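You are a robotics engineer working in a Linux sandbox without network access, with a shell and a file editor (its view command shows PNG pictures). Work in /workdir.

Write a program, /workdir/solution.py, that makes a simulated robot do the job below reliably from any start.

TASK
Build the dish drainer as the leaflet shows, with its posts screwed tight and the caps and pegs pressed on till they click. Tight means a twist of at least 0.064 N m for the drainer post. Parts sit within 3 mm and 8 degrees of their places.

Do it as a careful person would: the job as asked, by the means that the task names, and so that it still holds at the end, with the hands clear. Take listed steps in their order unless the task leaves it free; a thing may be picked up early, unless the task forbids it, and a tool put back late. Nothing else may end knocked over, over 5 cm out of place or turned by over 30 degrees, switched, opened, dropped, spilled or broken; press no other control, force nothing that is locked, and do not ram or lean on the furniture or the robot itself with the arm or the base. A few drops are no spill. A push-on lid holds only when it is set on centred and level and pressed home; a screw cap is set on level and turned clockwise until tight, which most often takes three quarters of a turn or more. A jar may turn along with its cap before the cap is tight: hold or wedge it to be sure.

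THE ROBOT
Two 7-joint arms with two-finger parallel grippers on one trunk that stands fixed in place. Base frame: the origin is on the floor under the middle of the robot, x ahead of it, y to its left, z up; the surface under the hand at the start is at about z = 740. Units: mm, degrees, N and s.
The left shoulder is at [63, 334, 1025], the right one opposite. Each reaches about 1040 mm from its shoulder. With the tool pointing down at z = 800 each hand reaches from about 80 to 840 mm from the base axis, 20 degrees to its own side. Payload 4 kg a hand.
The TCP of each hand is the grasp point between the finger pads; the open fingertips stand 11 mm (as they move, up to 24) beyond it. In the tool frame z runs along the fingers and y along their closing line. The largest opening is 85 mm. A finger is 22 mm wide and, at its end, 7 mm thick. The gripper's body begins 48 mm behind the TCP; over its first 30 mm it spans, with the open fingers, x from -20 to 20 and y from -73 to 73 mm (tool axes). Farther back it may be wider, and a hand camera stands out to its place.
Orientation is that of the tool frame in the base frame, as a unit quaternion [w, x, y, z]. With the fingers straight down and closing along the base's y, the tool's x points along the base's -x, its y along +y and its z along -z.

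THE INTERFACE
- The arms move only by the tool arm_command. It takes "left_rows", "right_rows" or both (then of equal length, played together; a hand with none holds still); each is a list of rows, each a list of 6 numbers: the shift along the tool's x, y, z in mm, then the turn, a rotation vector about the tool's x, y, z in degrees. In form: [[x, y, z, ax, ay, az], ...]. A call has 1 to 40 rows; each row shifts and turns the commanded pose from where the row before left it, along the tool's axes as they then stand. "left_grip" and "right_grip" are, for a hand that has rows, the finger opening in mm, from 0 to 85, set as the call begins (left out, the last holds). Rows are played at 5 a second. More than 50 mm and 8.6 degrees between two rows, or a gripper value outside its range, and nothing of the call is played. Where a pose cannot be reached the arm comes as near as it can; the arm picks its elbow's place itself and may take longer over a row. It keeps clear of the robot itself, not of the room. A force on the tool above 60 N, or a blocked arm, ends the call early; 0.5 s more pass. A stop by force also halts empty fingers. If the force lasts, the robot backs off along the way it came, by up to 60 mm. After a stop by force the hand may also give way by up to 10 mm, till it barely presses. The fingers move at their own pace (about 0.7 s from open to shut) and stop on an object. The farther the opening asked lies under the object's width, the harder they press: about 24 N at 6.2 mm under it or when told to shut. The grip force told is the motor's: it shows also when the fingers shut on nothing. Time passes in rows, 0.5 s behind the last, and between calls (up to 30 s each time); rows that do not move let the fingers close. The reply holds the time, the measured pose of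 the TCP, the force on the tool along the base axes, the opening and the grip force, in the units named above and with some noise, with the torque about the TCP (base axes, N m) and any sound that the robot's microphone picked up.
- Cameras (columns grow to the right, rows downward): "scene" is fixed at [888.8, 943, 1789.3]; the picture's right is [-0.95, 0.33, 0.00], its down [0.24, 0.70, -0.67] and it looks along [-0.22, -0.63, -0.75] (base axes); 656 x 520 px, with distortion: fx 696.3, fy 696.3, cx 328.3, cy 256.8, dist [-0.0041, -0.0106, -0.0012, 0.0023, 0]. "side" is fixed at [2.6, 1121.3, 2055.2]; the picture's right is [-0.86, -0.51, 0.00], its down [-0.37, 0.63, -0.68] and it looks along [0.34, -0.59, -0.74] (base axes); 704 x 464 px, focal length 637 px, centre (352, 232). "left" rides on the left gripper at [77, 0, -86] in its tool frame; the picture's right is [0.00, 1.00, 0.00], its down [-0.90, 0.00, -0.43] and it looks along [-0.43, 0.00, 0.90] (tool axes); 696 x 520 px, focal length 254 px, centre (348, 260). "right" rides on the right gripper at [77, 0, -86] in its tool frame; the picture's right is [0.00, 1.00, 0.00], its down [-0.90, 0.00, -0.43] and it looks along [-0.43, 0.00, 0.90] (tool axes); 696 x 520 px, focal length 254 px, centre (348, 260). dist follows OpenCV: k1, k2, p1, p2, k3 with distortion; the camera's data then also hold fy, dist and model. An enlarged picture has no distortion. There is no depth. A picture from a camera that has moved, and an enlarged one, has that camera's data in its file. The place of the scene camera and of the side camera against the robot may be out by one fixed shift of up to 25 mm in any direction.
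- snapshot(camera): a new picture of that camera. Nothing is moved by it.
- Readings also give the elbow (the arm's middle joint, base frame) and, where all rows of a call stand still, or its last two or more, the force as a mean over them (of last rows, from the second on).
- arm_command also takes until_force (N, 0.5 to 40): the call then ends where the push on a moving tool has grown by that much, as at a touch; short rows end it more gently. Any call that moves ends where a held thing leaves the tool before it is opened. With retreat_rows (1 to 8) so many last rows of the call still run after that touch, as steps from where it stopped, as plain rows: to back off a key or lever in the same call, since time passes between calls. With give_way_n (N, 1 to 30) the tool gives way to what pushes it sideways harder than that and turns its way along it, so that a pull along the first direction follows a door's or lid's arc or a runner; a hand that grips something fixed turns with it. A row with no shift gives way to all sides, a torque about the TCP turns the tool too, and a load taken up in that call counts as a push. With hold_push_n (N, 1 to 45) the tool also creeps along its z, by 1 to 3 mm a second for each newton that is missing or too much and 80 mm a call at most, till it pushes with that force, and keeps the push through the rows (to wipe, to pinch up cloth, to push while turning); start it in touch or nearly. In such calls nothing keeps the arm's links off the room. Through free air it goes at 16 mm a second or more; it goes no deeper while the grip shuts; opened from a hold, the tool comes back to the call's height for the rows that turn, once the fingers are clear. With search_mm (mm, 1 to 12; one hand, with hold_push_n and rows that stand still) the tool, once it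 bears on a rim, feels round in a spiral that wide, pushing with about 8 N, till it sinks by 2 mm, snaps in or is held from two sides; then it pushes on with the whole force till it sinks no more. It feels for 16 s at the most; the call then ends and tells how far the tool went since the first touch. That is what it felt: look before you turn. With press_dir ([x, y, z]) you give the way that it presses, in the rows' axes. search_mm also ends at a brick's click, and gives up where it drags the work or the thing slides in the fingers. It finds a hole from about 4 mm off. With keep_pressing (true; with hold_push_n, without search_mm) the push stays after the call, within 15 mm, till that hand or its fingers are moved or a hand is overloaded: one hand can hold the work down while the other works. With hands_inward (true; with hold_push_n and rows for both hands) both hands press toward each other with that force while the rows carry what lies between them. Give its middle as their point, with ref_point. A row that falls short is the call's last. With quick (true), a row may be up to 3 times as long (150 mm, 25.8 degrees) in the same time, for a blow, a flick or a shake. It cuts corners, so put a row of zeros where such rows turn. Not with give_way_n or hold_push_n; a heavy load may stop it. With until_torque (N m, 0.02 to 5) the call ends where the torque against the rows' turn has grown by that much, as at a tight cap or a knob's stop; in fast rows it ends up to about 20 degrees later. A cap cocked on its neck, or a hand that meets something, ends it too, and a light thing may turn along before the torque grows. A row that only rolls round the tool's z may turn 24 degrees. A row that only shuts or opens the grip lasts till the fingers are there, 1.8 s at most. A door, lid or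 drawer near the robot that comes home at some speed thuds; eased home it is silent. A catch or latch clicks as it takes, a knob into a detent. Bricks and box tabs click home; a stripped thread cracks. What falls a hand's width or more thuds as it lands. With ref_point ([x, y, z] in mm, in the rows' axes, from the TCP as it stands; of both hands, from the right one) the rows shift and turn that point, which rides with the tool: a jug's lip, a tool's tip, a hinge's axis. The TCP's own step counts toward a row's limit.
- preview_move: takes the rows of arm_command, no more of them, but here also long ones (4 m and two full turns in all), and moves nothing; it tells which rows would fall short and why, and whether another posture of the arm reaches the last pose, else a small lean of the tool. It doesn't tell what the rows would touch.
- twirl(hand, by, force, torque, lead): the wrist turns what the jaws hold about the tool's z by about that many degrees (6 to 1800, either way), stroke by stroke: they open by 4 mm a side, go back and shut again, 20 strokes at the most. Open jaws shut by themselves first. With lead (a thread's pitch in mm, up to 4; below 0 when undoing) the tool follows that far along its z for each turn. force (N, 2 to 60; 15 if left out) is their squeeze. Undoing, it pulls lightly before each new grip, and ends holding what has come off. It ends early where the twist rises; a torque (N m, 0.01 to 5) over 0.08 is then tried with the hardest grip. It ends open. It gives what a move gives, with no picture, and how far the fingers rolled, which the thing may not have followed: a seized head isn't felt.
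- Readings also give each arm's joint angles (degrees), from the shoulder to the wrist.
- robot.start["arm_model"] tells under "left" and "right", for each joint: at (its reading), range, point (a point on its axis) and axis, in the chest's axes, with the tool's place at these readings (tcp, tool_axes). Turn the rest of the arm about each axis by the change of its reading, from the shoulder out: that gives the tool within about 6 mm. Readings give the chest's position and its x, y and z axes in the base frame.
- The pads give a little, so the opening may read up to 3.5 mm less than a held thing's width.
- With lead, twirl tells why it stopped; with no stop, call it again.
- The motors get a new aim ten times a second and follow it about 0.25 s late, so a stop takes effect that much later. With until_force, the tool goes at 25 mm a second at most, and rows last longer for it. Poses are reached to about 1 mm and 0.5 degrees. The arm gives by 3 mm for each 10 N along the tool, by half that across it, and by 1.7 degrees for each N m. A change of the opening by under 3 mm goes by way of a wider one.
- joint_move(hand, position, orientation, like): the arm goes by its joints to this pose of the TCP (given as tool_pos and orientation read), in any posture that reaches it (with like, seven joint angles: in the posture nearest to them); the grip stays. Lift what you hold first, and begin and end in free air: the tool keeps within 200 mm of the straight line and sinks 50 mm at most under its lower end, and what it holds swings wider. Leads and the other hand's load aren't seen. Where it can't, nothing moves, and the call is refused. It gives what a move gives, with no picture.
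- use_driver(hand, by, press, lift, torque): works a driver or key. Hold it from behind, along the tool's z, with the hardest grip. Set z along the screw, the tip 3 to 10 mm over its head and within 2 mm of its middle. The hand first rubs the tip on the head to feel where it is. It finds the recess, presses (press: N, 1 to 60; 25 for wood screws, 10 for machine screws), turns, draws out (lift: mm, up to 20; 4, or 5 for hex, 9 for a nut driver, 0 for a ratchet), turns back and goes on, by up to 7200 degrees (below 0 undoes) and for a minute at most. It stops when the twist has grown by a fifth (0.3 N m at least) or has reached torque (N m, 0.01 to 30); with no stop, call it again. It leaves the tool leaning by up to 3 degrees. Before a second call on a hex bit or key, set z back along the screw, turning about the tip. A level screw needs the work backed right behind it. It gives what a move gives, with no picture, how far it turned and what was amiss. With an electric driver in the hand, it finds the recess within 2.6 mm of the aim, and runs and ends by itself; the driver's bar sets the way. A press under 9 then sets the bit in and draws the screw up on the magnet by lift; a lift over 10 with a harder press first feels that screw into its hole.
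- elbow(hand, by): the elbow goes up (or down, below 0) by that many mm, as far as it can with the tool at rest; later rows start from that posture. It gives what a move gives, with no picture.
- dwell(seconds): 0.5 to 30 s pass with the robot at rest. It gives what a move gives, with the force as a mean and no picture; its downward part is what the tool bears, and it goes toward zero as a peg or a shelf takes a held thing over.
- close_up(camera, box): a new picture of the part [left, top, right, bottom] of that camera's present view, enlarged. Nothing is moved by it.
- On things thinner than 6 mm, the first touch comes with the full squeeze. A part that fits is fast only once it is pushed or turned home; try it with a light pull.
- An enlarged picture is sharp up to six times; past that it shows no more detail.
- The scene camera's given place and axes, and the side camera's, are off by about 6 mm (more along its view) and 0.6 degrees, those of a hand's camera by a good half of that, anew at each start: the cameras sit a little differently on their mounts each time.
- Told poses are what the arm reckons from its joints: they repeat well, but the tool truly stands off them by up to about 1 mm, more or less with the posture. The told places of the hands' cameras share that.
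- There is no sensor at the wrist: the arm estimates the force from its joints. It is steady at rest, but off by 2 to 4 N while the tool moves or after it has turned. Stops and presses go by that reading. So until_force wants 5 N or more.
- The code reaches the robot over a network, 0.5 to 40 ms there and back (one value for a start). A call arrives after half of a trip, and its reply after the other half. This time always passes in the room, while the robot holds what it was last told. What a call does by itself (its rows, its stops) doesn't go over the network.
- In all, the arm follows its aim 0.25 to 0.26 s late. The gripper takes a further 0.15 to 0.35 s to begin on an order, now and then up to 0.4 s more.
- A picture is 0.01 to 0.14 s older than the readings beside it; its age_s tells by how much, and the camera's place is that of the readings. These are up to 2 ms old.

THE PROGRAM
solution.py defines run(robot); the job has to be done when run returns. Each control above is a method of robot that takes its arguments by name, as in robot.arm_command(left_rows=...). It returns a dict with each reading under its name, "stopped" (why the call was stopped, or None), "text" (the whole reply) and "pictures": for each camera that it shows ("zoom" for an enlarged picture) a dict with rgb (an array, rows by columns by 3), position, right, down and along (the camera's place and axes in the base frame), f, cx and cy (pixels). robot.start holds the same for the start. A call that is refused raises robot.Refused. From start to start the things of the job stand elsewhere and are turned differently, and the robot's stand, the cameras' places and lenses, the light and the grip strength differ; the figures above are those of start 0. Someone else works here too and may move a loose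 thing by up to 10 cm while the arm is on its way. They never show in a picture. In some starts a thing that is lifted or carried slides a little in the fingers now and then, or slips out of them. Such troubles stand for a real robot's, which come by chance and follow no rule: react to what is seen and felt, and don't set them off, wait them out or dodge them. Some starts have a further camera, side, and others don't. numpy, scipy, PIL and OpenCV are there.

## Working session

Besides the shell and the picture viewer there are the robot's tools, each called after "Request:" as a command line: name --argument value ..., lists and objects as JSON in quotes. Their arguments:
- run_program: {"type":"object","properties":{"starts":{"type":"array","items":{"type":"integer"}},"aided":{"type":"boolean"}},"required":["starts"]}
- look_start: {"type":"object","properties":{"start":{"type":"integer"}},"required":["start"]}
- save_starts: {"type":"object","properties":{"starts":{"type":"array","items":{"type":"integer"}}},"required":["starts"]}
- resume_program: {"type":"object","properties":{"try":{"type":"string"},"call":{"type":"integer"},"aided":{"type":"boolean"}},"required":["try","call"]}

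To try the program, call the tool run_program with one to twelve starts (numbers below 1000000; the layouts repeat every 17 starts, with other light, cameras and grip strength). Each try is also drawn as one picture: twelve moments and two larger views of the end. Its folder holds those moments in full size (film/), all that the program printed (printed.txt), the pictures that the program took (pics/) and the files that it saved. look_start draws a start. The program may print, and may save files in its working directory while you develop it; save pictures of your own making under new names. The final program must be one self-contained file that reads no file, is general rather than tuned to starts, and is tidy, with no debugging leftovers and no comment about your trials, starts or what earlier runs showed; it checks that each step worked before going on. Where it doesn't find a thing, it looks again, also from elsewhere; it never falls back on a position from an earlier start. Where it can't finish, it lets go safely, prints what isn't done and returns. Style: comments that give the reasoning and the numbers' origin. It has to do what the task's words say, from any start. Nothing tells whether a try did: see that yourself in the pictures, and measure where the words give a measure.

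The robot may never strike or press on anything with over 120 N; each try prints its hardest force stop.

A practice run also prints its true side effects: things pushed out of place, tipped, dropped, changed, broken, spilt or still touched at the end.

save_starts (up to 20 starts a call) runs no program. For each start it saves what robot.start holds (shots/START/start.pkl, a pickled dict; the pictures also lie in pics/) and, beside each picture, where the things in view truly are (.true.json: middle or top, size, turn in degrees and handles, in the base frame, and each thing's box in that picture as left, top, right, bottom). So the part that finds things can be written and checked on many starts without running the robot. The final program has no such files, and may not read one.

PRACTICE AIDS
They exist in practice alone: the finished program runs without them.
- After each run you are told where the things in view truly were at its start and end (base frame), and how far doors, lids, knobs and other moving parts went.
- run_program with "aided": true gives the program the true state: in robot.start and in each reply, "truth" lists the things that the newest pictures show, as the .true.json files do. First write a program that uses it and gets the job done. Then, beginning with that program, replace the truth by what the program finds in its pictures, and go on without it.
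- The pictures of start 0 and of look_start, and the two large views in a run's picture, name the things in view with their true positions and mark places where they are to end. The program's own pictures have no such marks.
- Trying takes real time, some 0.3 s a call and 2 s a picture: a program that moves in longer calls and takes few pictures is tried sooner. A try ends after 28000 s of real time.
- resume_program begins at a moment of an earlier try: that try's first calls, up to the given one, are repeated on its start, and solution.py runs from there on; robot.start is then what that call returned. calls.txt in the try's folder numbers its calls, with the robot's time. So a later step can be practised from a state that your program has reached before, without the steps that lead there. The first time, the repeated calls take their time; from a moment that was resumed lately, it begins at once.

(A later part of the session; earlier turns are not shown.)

```bash
cd /workdir && wc -l src/*.py && cat src/a_shapes.py src/b_vision.py
```

```text
   248 src/a_shapes.py
   424 src/b_vision.py
   470 src/c_plan.py
   160 src/d_arms.py
   400 src/e_bench.py
   460 src/f_job.py
  2162 total
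"""Builds the dish drainer in the leaflet's order: hoops, posts, shelf, caps, pegs, cup.

Every part has a small model of convex pieces. The models are fitted to the edges in the
hand cameras' pictures and drawn into a height map, against which grasps and paths are
checked. Each part is looked at again before the grasp, in the hand, and on its place.
Units are mm, degrees, N and s; a pose is a 4 x 4 matrix in the robot's base frame.
"""
import contextlib
import functools
import itertools
from collections import namedtuple

import cv2
import numpy as np
from scipy.ndimage import grey_closing, maximum_filter1d
from scipy.optimize import least_squares
from scipy.spatial import ConvexHull
from scipy.spatial.distance import cdist
from scipy.spatial.transform import Rotation, Slerp

UP = np.array([0.0, 0.0, 1.0])
HANDS = ("left", "right")
TABLE = 740.0
BOARD, TRAY_FLOOR = TABLE + 8, TABLE + 12
# What a fallen part may lie on: table, board, tray, hoop rack, rail, and the fitted shelf.
LEVELS = TABLE + np.array([0, 8, 12, 22, 27, 132])


# ---------------------------------------------------------------------------- poses

def pose(shift=(0, 0, 0), turn=(0, 0, 0)):
    """The pose (or stack of poses) of a shift and a rotation vector."""
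    shift, turn = np.broadcast_arrays(np.asarray(shift, float), np.asarray(turn, float))
    result = np.zeros(shift.shape[:-1] + (4, 4))
    matrices = Rotation.from_rotvec(np.radians(turn).reshape(-1, 3)).as_matrix()
    result[..., :3, :3] = matrices.reshape(shift.shape + (3,))
    result[..., :3, 3] = shift
    result[..., 3, 3] = 1
    return result


def spin(degrees):
    return pose(turn=np.multiply.outer(degrees, UP))


def raised(T, height):
    return pose(np.multiply.outer(height, UP)) @ T


def inverse(T):
    return np.linalg.inv(T)


def moved(T, points):
    """Points (n x 3) carried by a pose, or by each of a stack of poses."""
    return np.asarray(points, float) @ np.swapaxes(T[..., :3, :3], -1, -2) + T[..., None, :3, 3]


def combined(*stacks):
    """Every product of one pose from each stack."""
    return functools.reduce(lambda A, B: (A[:, None] @ B).reshape(-1, 4, 4), stacks)


def turn_of(T):
    return Rotation.from_matrix(T[..., :3, :3]).as_rotvec(degrees=True)


def lean_of(T):
    """The angle between a pose's z axis and the vertical."""
    return np.degrees(np.arccos(np.clip(T[..., 2, 2], -1, 1)))


def yaw_of(T):
    return np.degrees(np.arctan2(T[..., 1, 0], T[..., 0, 0]))


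def levelled(T):
    return pose(T[:3, 3]) @ spin(yaw_of(T))


def norm(v):
    return np.linalg.norm(v, axis=-1)


def wrapped(degrees):
    return (degrees + 180) % 360 - 180


def apart(A, B):
    """The distance and the angle between two poses."""
    return norm(A[..., :3, 3] - B[..., :3, 3]), norm(turn_of(inverse(A) @ B))


def angle_between(a, b):
    return np.degrees(np.arccos(np.clip((a * b).sum(-1) / (norm(a) * norm(b) + 1e-9), -1, 1)))


# ---------------------------------------------------------------------------- models

def block(x, y, z):
    return np.array(list(itertools.product(x, y, z)), float)


def turned(*profile):
    """A convex body of revolution about z, from (radius, height) pairs."""
    a = np.linspace(0, 2 * np.pi, 32, endpoint=False)
    return np.concatenate([np.c_[r * np.cos(a), r * np.sin(a), 0 * a + z] for r, z in profile])


def wire(path, radius):
    """The pieces of a round wire along a path in the xz plane."""
    pieces = []
    for (x0, z0), (x1, z1) in zip(path, path[1:]):
        along = pose((x0, 0, z0), (0, np.degrees(np.arctan2(x1 - x0, z1 - z0)), 0))
        pieces.append(moved(along, turned((radius, 0), (radius, np.hypot(x1 - x0, z1 - z0)))))
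    return pieces


class Shape:
    """A kind of thing. Its origin is the middle of its underside, with z up as assembled.

    solids:  convex pieces that take up room
    marks:   (colour, convex piece) pairs whose outlines show in a picture
    screens: pieces that may hide the marks
    cores:   points that have the thing's colour from every side; gaps: points that lack it
    rests:   (rotation vector, yaw period) of each way in which it can stand or lie on a table
    leans:   rotation vectors of ways in which it can lean on other things after a fall
    """

    def __init__(self, name, colour, solids, cores=(), rests=(), marks=None, screens=(), gaps=(),
                 leans=()):
        self.name, self.colour, self.solids, self.screens = name, colour, solids, screens
        self.marks = [(colour, piece) for piece in solids] if marks is None else marks
        self.cores, self.gaps = np.reshape(cores, (-1, 3)), np.reshape(gaps, (-1, 3))
        self.vertices = np.concatenate(solids)
        self.middle = (self.vertices.min(0) + self.vertices.max(0)) / 2
        self.radius = norm(self.vertices - self.middle).max()
        self.faces = [np.unique(ConvexHull(piece).equations.round(5), axis=0) for piece in solids]
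        self.rests = [(self.set_down(pose(turn=turn), 0), period) for turn, period in rests]
        self.leans = [(self.set_down(pose(turn=turn), 0), 360) for turn in leans]

    def set_down(self, T, support):
        return raised(T, support - moved(T, self.vertices)[:, 2].min())

    def centre(self, T):
        return moved(T, [self.middle])[..., 0, :]

    def pieces(self, T):
        return [moved(T, piece) for piece in self.solids]


def on_axis(*heights):
    return [(0, 0, z) for z in heights]


# All sizes below were measured in close-ups of the parts, from several sides.
HOLES = [(-138 + 31 * k, y, 27.3) for k in range(5) for y in (-45, 45)]
STUDS = [(x, y, 26.5) for x in (138, 40) for y in (-88, 88)]
# The tray's edges are rounded; this is the piece that has the same outline.
TRAY = np.r_[block((-159.6, 159.6), (-109.6, 109.6), (3.3,)),
             block((-160.3, 160.3), (-110.3, 110.3), (18.5,))]
HOLE_MARKS = [("dark", turned((3, 0)) + hole) for hole in HOLES]
BASE = Shape(
    "base", "dark",
    [block((-160, 160), (-110, 110), (0, 12))]
    + [block((-160, 160), (105 * s, 110 * s), (0, 20)) for s in (-1, 1)]
    + [block((155 * s, 160 * s), (-110, 110), (0, 20)) for s in (-1, 1)]
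    + [block((-151, 0), (37 * s, 53 * s), (0, 27.3)) for s in (-1, 1)]
    + [turned((9.5, 0), (9.5, 17), (3, 26.5)) + (x, y, 0) for x, y, _ in STUDS],
    HOLES, [((0, 0, 0), 360)], HOLE_MARKS + [("plain", TRAY)],
    gaps=[(x + 12, y, z) for x, y, z in HOLES] + [(x, 0.75 * y, z) for x, y, z in HOLES[::3]])
HOLES_ALONE = Shape("holes", "dark", [TRAY], marks=HOLE_MARKS)

HOOP_HALF = [(45, 0), (45, 15), (45, 64), (42.7, 71.2), (38, 76), (30.5, 78.5)]
HOOP_WIRE = wire(HOOP_HALF + [(-x, z) for x, z in HOOP_HALF[::-1]], 2.85)
# The lowest 15 mm of the legs are mostly hidden in a rail, so they are no marks.
HOOP = Shape(
    "hoop", "dark", HOOP_WIRE,
    [(x, 0, 78.5) for x in (0, -15, 15, -30, 30)]
    + [(x, 0, z) for x in (-45, 45) for z in (25, 43, 61)],
    [((0, 0, 0), 180), ((90, 0, 0), 360)], [("dark", piece) for piece in HOOP_WIRE[1:-1]],
    leans=[(0, 9, 0)] + [(tilt, 0, 0) for tilt in (12, 25, 38, 51, 64, 77, 103)])
# Above a rail and well under the bar, the legs stand where their holes are, however it leans.
HOOP_ANKLES = [turned((2.85, 16), (2.85, 34)) + (x, 0, 0) for x in (-45, 45)]

POST_PIN = turned((4, 110), (4, 126), (2.5, 128))
POST_BODY = turned((7, 0), (7, 110))
POST = Shape("post", "dark", [POST_BODY, POST_PIN], on_axis(60, 10, 35, 85, 105),
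             [((0, 0, 0), 0), ((0, 90, 0), 360)], [("dark", POST_BODY)], [POST_PIN],
             leans=[(0, tilt, 0) for tilt in (20, 35, 50, 65, 80)])

CAP = Shape("cap", "pink", [turned((9, 0), (9.8, 4), (9.8, 13.2), (8.5, 18.2), (4.8, 21.8))],
            on_axis(10, 4, 16) + [(5, 0, 10), (-5, 0, 10), (0, 5, 10), (0, -5, 10)],
            [((0, 0, 0), 0), ((0, 90, 0), 360)])

PEG = Shape("peg", "dark",
            [turned((9.4, 0), (9.4, 12), (6, 16)), turned((6.1, 16), (6.1, 65.2), (4.5, 70.7))],
            on_axis(35, 6, 20, 50, 62), [((0, 0, 0), 0), ((0, 87, 0), 360)],
            leans=[(0, tilt, 0) for tilt in (45, 70, 105)])

CUP = Shape("cup", "pink", [turned((23, 0), (27, 61)), turned((30, 61), (30, 65)),
                            turned((27.2, 65), (27.2, 86))],
            on_axis(43, 8, 78) + [(x, y, 43) for x in (-14, 14) for y in (-14, 14)],
            [((0, 0, 0), 0), ((0, 85, 0), 360), ((180, 0, 0), 0)])

SLOTS = [block((x - 1.83, x + 1.83), (y - 14.85, y + 14.85), (4,))
         for x in (-39.5, 39.5, -48.5, 48.5) for y in (-17.55, 17.55, -52.55, 52.55)]
LIPS = [block((61 * s, 64 * s), (-67, 67), (4, 22)) for s in (-1, 1)]
PLATE = block((-64, 64), (-103, 103), (0, 4))
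SHELF = Shape("shelf", "dark",
              [PLATE] + LIPS + [turned((4, 4), (4, 14)) + (0, y, 0) for y in (-63, 63)],
              [slot.mean(0) + (0, y, 0) for slot in SLOTS for y in (-9, 9)],
              [((0, 0, 0), 180)], [("dark", slot) for slot in SLOTS], LIPS,
              [(x, y, 4) for x in (-33, 33) for y in (-50, -35, 35, 50)]
              + [(x, y, 4) for x in (-42, 42) for y in (-75, 75)])

# An A3 sheet that leans back on its stand and faces the robot, to within 30 degrees.
LEAN = pose(turn=(0, 30, 0))
LEAFLET = Shape(
    "leaflet", "plain", [moved(LEAN, block((0, 2), (-210, 210), (0, 297)))],
    moved(LEAN, [(0, y, z) for z in (12, 70, 140) for y in (0, -100, 100, -198, 198)]),
    [((0, 0, -30), 60)],
    gaps=np.r_[moved(LEAN, [(0, y, z) for z in (12, 70, 140) for y in (-222, 222)]),
               [(-10, y, 0) for y in range(-200, 201, 50)]])


def finger_reach(opening):
    """How far the fingertips stand beyond the TCP: they swing on links 57 mm long."""
    return 24 - 0.95 * (57 - np.sqrt(57 ** 2 - (opening / 2 - 5) ** 2))


def gripper_pieces(opening):
    """The fingers, and the rest of the hand, as convex pieces in the tool frame."""
    tip, pad = finger_reach(opening), opening / 2
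    fingers, body = [], []
    for s in (-1, 1):
        fingers += [block((-11, 11), (s * pad, s * (pad + 7)), (tip - 6.5, tip)),
                    block((-11, 11), (s * pad, s * (pad + 13.5)), (tip - 38, tip - 6.5))]
        knuckle = block((-14, 14), (s * (pad + 4), s * (pad + 31)), (tip - 46,))
        body += [np.r_[block((-11, 11), (s * pad, s * (pad + 15)), (tip - 28,)), knuckle],
                 np.r_[knuckle, block((-20, 20), (s * 10, s * 73), (-80, -68))]]
    body += [block((-20, 20), (-42, 42), (-102, -52)),
             block((-56, -34), (-25, 25), (-124, -86)),
             turned((44, -100), (48, -330))]
    return fingers, body


CAMERA_PIECES = [block((40, 100), (-16, 16), (-120, -83)), block((36, 80), (-48, 48), (-175, -138))]


# ---------------------------------------------------------------------------- pictures

# The hand camera in the tool frame, as the robot's description gives it.
CAMERA = pose((76.9, 0, -86), (0, -25.5, 0)) @ spin(90)
FOCAL, PICTURE = 254.2, np.array([696, 520])
COLOURS = ("dark", "pink", "plain")
# For each, the least step across an edge that stands out from shading, as a share of the
# brightness there.
LEAST_STEP = np.array([0.14, 0.22, 0.04])

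# A grid on the table, wider than both arms reach.
CELL, CORNER, GRID = 2.0, np.array([60.0, -860.0]), (560, 860)


def cell_of(points):
    index = np.rint((np.asarray(points)[..., :2] - CORNER) / CELL).astype(int)
    return np.clip(index[..., 0], 0, GRID[0] - 1), np.clip(index[..., 1], 0, GRID[1] - 1)


class View:
    """One picture of a hand camera. `lens` holds that camera's mounting error and white."""

    def __init__(self, picture, lens, told, opening):
        self.lens, self.told = lens, told
        self.focal = picture["f"]
        self.centre = np.array([picture["cx"], picture["cy"]]) - 0.5
        self.rgb = picture["rgb"]
        self.size = np.array(self.rgb.shape[1::-1])
        light, red, warm = self.layers()
        # Toward the inside of a dark, a pink and a grey thing, one of these layers rises.
        self.signs = np.dstack([-light, (red - warm / 2) / (light + 12), red])
        self.hand_pieces = [moved(told @ inverse(CAMERA), piece)
                            for piece in sum(gripper_pieces(opening), [])[:-2]]

    @property
    def fingers(self):
        return self.cover(self.hand_pieces, 1 + self.focal / 100)

    @property
    def eye(self):
        return self.told @ self.lens.error

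    def project(self, points, eye=None):
        eye = self.eye if eye is None else eye
        local = (points - eye[:3, 3]) @ eye[:3, :3]
        return self.centre + self.focal * local[..., :2] / np.maximum(local[..., 2:], 5)

    def scale(self, points):
        """Pixels per mm at these points."""
        return self.focal / np.maximum((points - self.eye[:3, 3]) @ self.eye[:3, 2], 5)

    def cover(self, pieces, margin=0):
        """A mask of what these pieces cover in the picture."""
        mask = np.zeros(self.rgb.shape[:2], np.uint8)
        for piece in pieces:
            uv = np.clip(self.project(piece), -20000, 20000)
            if (uv.max(0) > 0).all() and (uv.min(0) < self.size).all():
                cv2.fillConvexPoly(mask, cv2.convexHull(np.rint(uv * 8).astype(np.int32)), 1, shift=3)
        return cv2.dilate(mask, np.ones((2 * int(margin) + 1,) * 2)) if margin >= 1 else mask

    def layers(self):
        """Brightness, red less green, and red less blue, smoothed against the grain."""
        rgb = cv2.GaussianBlur(self.rgb.astype(np.float32) / self.lens.white, (0, 0), 0.8)
        return rgb.mean(2), rgb[..., 0] - rgb[..., 1], rgb[..., 0] - rgb[..., 2]

    def sample(self, uv):
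        """The three signs at these pixels (rows x columns x 2)."""
        return cv2.remap(self.signs, uv.astype(np.float32), None, cv2.INTER_LINEAR,
                         borderMode=cv2.BORDER_REPLICATE)

    def share(self, colour):
        """How surely each pixel has this colour, from 0 to 1."""
        light, red, warm = self.layers()
        if colour == "dark":
            # Darker than its surroundings within about 25 mm, so that shade does not count.
            width = 2 * int(self.focal / 25) + 1
            around = cv2.morphologyEx(light, cv2.MORPH_CLOSE, np.ones((width, width)))
            neutral = (red < 0.5 * light + 5) & (red > -0.25 * (light + 7))
            value = np.where(neutral, (0.82 - (light + 3) / (around + 3)) / 0.25, 0)
        elif colour == "pink":
            value = (red / (light + 7) - 0.45) / 0.3
        elif colour == "table":
            value = (-red / (light + 7) - 0.06) / 0.06
        elif colour == "board":
            value = np.where(red < 0.45 * light, (warm / (light + 7) - 0.28) / 0.1, 0)
        else:
            value = 1 - self.share("table") - self.share("board")
        return np.clip(value, 0, 1).astype(np.float32)

    def from_above(self, image, height):
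        """The image thrown onto the level plane at this height, on the table's grid."""
< truncated lines 350-401 >
...line, and so stays under 0.7."""
    return found.agreement > 0.72 and found.count > 60


def outline(shape, T, view, known=()):
    """Points of the model that lie on its visible outline, with outward normals in the picture."""
    points, normals, colours = [], [], []
    for colour, piece in shape.marks:
        uv = view.project(moved(T, piece))
        order = cv2.convexHull(uv.astype(np.float32), returnPoints=False)[:, 0]
        order = np.r_[order, order[0]]
        sides = np.diff(uv[order], axis=0)
        run = np.r_[0, np.cumsum(norm(sides))]
        count = int(np.clip(run[-1] / (2 + view.focal / 130), 6, 200))
        at = (np.arange(count) + 0.5) * run[-1] / count
        side = sides[np.clip(np.searchsorted(run, at) - 1, 0, len(sides) - 1)]
        points.append(np.stack([np.interp(at, run, piece[order, k]) for k in range(3)], 1))
        normals.append(side[:, ::-1] * (1, -1) / (norm(side)[:, None] + 1e-9))
        colours.append(np.full(count, COLOURS.index(colour)))
    points, normals, colours = map(np.concatenate, (points, normals, colours))
    own = [piece for colour, piece in shape.marks if colour != "plain"] + list(shape.screens)
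    hidden = view.cover([moved(T, piece) for piece in own])
    if shape.colour == "pink":
        eye = view.eye[:3, 3]
        hidden |= view.cover([piece for piece in view.hand_pieces
                              if norm(piece.mean(0) - eye) < norm(shape.centre(T) - eye)], 1)
    else:
        # Black on black shows no edge, or the wrong one, whichever thing is in front.
        hidden |= view.fingers | view.cover(known, 1 + view.focal / 400)
    beside = np.rint(view.project(moved(T, points)) + 2 * normals).astype(int)
    good = ((beside > 3) & (beside < view.size - 4)).all(1)
    good[good] = hidden[beside[good, 1], beside[good, 0]] == 0
    return Outline(points[good], normals[good], colours[good])


def edge_strength(view, line, inside, outside):
    """The step from the outside to the inside, also in units of the least step that counts."""
    inside, outside, colours = view.sample(inside), view.sample(outside), line.colours[:, None]
    step = np.take_along_axis(inside - outside, colours[..., None], 2)[..., 0]
    light = 10 - np.minimum(inside[..., 0], outside[..., 0])
    return step, step / np.where(colours == COLOURS.index("pink"), 1, light) / LEAST_STEP[colours]


def find_edges(view, line, T, reach):
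    """For each outline point the sharpest fitting edge within reach, and whether there is one."""
    world = moved(T, line.points)
    span = np.clip(reach * np.median(view.scale(world)), 2, 30)
    offsets = np.linspace(-span, span, 25)
    normals = line.normals[:, None]
    uv = view.project(world)[:, None] + offsets[:, None] * normals
    half = max(1.3, span / 12)
    step, strength = edge_strength(view, line, uv - half * normals, uv + half * normals)
    rows = np.arange(len(uv))
    best = (step * (1 - 0.4 * (offsets / span) ** 2))[:, 1:-1].argmax(1) + 1
    before, peak, after = step[rows, best - 1], step[rows, best], step[rows, best + 1]
    fine = np.clip(0.5 * (before - after) / np.minimum(before - 2 * peak + after, -1e-6), -2, 2)
    edges = uv[rows, best] + (fine * span / 12)[:, None] * line.normals
    return edges, (strength[rows, best] > 1) & (np.abs(fine) < 2)


def fit(shape, guess, views, spread, axes=None, known=()):
    """The pose near `guess` at which the model's outlines lie on the pictures' edges.

    `spread` tells how far the guess may be off: three shifts and three turns about the
    thing's middle, along `axes` (the base's if left out).
    """
    spread = np.array(spread, float)
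    frame = pose(shape.centre(guess))
    if axes is not None:
        frame[:3, :3] = axes[:3, :3]
    local = inverse(frame) @ guess

    def at(change):
        return frame @ pose(change[..., :3], change[..., 3:]) @ local

    def outlines(change):
        lines = [(view, outline(shape, at(change), view, known)) for view in views]
        return [(view, line) for view, line in lines if len(line.points) > 3]

    # First a coarse draw from the spread, as edges alone would settle on a neighbour.
    change, draw = np.zeros(6), np.random.default_rng(0).normal(size=(700, 6))
    draw[0] = 0
    for share, band in ((1, 2.5), (0.4, 1.8), (0.15, 1.2)) if spread[:3].max() > 1 else ():
        trials = change + draw * spread * share
        poses, score, count = at(trials), 0, 1
        for view, line in outlines(change):
            line = Outline(*(column[::1 + len(line.points) // 70] for column in line))
            uv = view.project(moved(poses, line.points)).swapaxes(0, 1)
            across = max(1.5, band * view.scale(frame[:3, 3])) * line.normals[:, None]
            strength = edge_strength(view, line, uv - across, uv + across)[1]
            score, count = score + np.clip(strength, -1, 3).sum(0), count + len(uv)
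        change = trials[np.argmax(score / count - 0.01 * ((trials / spread) ** 2).sum(1))]

    # Then Gauss-Newton on the edges. A seventh unknown lets the outline swell or shrink.
    state, prior = np.r_[change, 0], np.r_[spread, 0.2] ** -2.0
    nudges = np.r_[np.zeros((1, 6)), np.eye(6) * 0.01]
    for reach in (3, 2, 1.2, 1.2):
        matched = [(view, line, *find_edges(view, line, at(state[:6]), reach))
                   for view, line in outlines(state[:6])]
        for _ in range(3):
            normal, pull, near = np.diag(prior), -prior * state, []
            for view, line, edges, found in matched:
                world = moved(at(state[:6] + nudges), line.points)
                scale = view.scale(world[0])
                miss = ((view.project(world) - edges) * line.normals).sum(2) / scale
                slope = np.c_[(miss[1:] - miss[0]).T / 0.01, np.ones(len(edges))]
                miss, noise = miss[0] + state[6], np.hypot(0.2, 0.4 / scale)
                # A view's points share its errors, so together they weigh as 30 at most.
                weight = found * min(1, 30 / (found.sum() + 1)) / noise ** 2
                weight = weight / (1 + (miss / (noise * reach)) ** 2)
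                normal, pull = normal + slope.T * weight @ slope, pull - slope.T @ (weight * miss)
                near.extend(found / (1 + (miss / (0.5 + 0.9 / scale)) ** 4))
            state = state + np.linalg.solve(normal, pull)
    return Fit(at(state[:6]), sum(near) / max(len(near), 1), len(near), sum(near))


def candidates(shape, evidence, rests, supports, area, most):
    """The likeliest poses, by how many of the shape's cores have its colour."""
    found = []
    for (rest, period), support in itertools.product(rests, supports):
        cores = moved(raised(rest, support), np.r_[shape.cores, shape.gaps])
        anchor = cores[0] * (1, 1, 0)
        first = evidence.at(cores[0, 2]) * area
        rows, columns = np.nonzero(first > 0.45)
        keep = np.argsort(-first[rows, columns], kind="stable")[:6000]
        spots = CORNER + CELL * np.c_[rows[keep], columns[keep]]
        # Yaw steps that move the farthest core by 3 mm.
        steps = int(np.radians(period) * norm((cores - anchor)[:, :2]).max() / 3) + 1
        yaws = np.arange(steps) * period / steps
        offsets = moved(spin(yaws), cores - anchor)
        score = sum(evidence.at(core[2])[cell_of(spots[:, None] + offsets[:, k, :2])]
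                    * (1 if k < len(shape.cores) else -1)
                    for k, core in enumerate(cores)) / len(shape.cores)
        taken = []
        for k in np.argsort(-score.max(1)):
            if score[k].max() < 0.35 or len(taken) == most:
                break
            if all(norm(spots[k] - spot) > 12 for spot in taken):
                taken.append(spots[k])
                T = pose((*spots[k], support)) @ spin(yaws[score[k].argmax()]) @ pose(-anchor) @ rest
                found.append((score[k].max(), T))
    return [T for _, T in sorted(found, key=lambda entry: -entry[0])]


def slot_poses(view):
    """The shelf's pose at any tilt, from the middles of its slots; a list of one or none.

    Two slots in line on each side fix the plate's plane. The right choice of them, and of the
    slots that they stand for, puts all the other slots on dark bars as well."""
    rims = cv2.findContours(np.uint8(view.share("dark") > 0.5), cv2.RETR_LIST, cv2.CHAIN_APPROX_NONE)[0]
    boxes = [cv2.boxPoints(cv2.minAreaRect(rim)) for rim in rims if len(rim) > 30]
    bars = [(box.mean(0), *sorted(np.diff(box[:3], axis=0), key=norm)) for box in boxes]
    bars = [(middle, along) for middle, across, along in bars if norm(along) > 4 * norm(across)]
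    # Slots in line are 1.18 of their length apart.
    links = [np.array([a, b]) for (a, along), (b, _) in itertools.permutations(bars, 2)
             if min(norm(b - a - np.outer((1.18, -1.18), along))) < 0.15 * norm(along)]
    slots = np.array([slot.mean(0) for slot in SLOTS], np.float32)
    pairs = [slots[[a, b], :2] for a, b in np.argwhere(np.abs(cdist(slots, slots) - 35.05) < 0.2)
             if slots[a, 1] < slots[b, 1]]
    middles, best = np.array([middle for middle, _ in bars]), (7, None)
    for one, two in itertools.permutations(links, 2):
        step, across = one[1] - one[0], two[0] - one[0]
        # Seen from above, the plate's x points to the right of its y.
        if angle_between(step, two[1] - two[0]) < 20 and np.linalg.det([step, across]) > step @ step:
            for left, right in itertools.product(pairs, pairs):
                if left[0, 0] < 0 < right[0, 0]:
                    mapping = cv2.getPerspectiveTransform(np.r_[left, right], np.r_[one, two])
                    uv = cv2.perspectiveTransform(slots[None, :, :2], mapping)[0]
                    score = (cdist(uv, middles).min(1) < 0.08 * norm(step)).sum()
                    best = max(best, (score, uv), key=lambda entry: entry[0])
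    if best[1] is None:
        return []
    rays = (best[1] - view.centre) / view.focal
    _, turn, shift = cv2.solvePnP(slots, rays, np.eye(3), None)
    T = view.eye @ pose(shift[:, 0], np.degrees(turn[:, 0]))
    # The small drawings on the leaflet look like a shelf far behind and below it.
    return [T] if T[2, 3] > TABLE - 15 else []


def find(shape, views, area, known, wanted, fallen=False):
    """Up to `wanted` things of this shape in the area, the surest first.

    Unless they may have fallen, they are taken to stand upright on the table or on a board."""
    rests, supports, spread = shape.rests[:1], LEVELS[:2], (2, 2, 1.5, 1.5, 1.5, 3)
    groups, tried = [views], 3 * wanted + 6
    if fallen:
        rests, supports, spread, tried = shape.rests + shape.leans, LEVELS, (3, 3, 3, 5, 5, 4), 24
    if shape is SHELF:
        # It may lie aslant on other things; then the views disagree, and each proposes alone.
        groups, tried = [[view] for view in views], 2 * len(supports)
        supports, spread = supports + 6, (2, 2, 5, 5, 5, 3)
    fits = []
    for group in groups:
        evidence = Evidence(group, shape.colour, known)
        guesses = candidates(shape, evidence, rests, supports, area, wanted + 5)[:tried]
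        for guess in (fallen and shape is SHELF and slot_poses(group[0])) or guesses:
            found = fit(shape, guess, group, spread, known=known)
            if len(group) < len(views) and found.agreement > 0.4:
                found = fit(shape, found.pose, views, spread, known=known)
            fits.append(found)
    result = []
    for new in sorted(fits, key=merit, reverse=True):
        if new.agreement > 0.4 and new.count > 12 and all(
                norm(shape.centre(new.pose) - shape.centre(old.pose)) > 15 for old in result):
            result.append(new)
    return result[:wanted]


def refit_cap(found, views):
    """A cap looks much the same whichever way it stands or lies, so every way is tried."""
    fits, middle = [found], pose(CAP.centre(found.pose))
    for rest, period in CAP.rests:
        for yaw in range(0, max(period, 1), 30):
            guess = middle @ spin(yaw) @ pose(-CAP.centre(rest)) @ rest
            fits.append(fit(CAP, guess, views, (1.5, 1.5, 1.5, 3, 3, 10)))
    return max(fits, key=lambda each: each.agreement)


def pin_end(T, views):
    """The pose of a lying post, end for end if the bright pin shows at its other end."""
    def contrast(end):
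        total = 0
        for view in views:
            uv = view.project(moved(end, on_axis(114, 118, 122)))
            aside = np.multiply.outer((0, -1, 1), (uv[2] - uv[0])[::-1] * (1, -1))
            pin, left, right = view.sample(uv + aside[:, None]).mean(1) * (0.01, 1, 0)
            total += min(norm(pin - left), norm(pin - right))
        return total

    return max(T, T @ pose((0, 0, 110), (0, 180, 0)), key=contrast)


class Lens:
    """What is learnt about one hand camera: how it sits on its mount, and its colour cast."""

    def __init__(self):
        self.error, self.white = np.eye(4), np.ones(3, np.float32)


def calibrate(sightings):
    """Fits the cameras' mounting errors and the base's pose to the rails' holes.

    `sightings` pairs each view with the base's pose as that view alone shows it.
    """
    lenses = list(dict.fromkeys(view.lens for view, _ in sightings))
    edges = []
    for view, T in sightings:
        line = outline(HOLES_ALONE, T, view)
        uv, found = find_edges(view, line, T, 1.2)
        edges.append((view, line.points[found], line.normals[found], uv[found]))
    start = levelled(sightings[0][1])
    # The unknowns, each in units of its described error: the base (the table's height is known),
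    # the holes' seeming size, each camera's mount, and the arm's own error at each view.
    sizes = np.r_[50, 50, 1, 10, 0.5, np.tile([4, 4, 4, 0.4, 0.4, 0.4], len(lenses)),
                  np.tile([0.5, 0.5, 0.5, 0.1, 0.1, 0.1], len(edges))]

    def unpack(x):
        x = x * sizes
        errors = pose(*x[5:].reshape(-1, 2, 3).swapaxes(0, 1))
        return pose((*start[:2, 3] + x[:2], TABLE + x[2])) @ spin(yaw_of(start) + x[3]), x[4], errors

    def misses(x):
        base, swell, errors = unpack(x)
        result = [x]
        for (view, points, normals, uv), slack in zip(edges, errors[len(lenses):]):
            world = moved(base, points)
            seen = view.project(world, view.told @ slack @ errors[lenses.index(view.lens)])
            result.append((((seen - uv) * normals).sum(1) + swell) / 0.6)
        return np.concatenate(result)

    base, _, errors = unpack(least_squares(misses, np.zeros(len(sizes)), method="lm").x)
    for lens, error in zip(lenses, errors):
        lens.error = error
    # The tray is a neutral grey.
    for view, T in sightings:
        uv = view.project(moved(T, [(x, y, 10) for x in range(-130, -20, 10) for y in (-15, 0, 15)]))
        columns, rows = np.clip(uv, 0, view.size - 1).astype(int).T
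        grey = np.median(view.rgb[rows, columns], 0)
        view.lens.white = np.clip(grey / grey.mean(), 0.85, 1.15).astype(np.float32)
    return base
```

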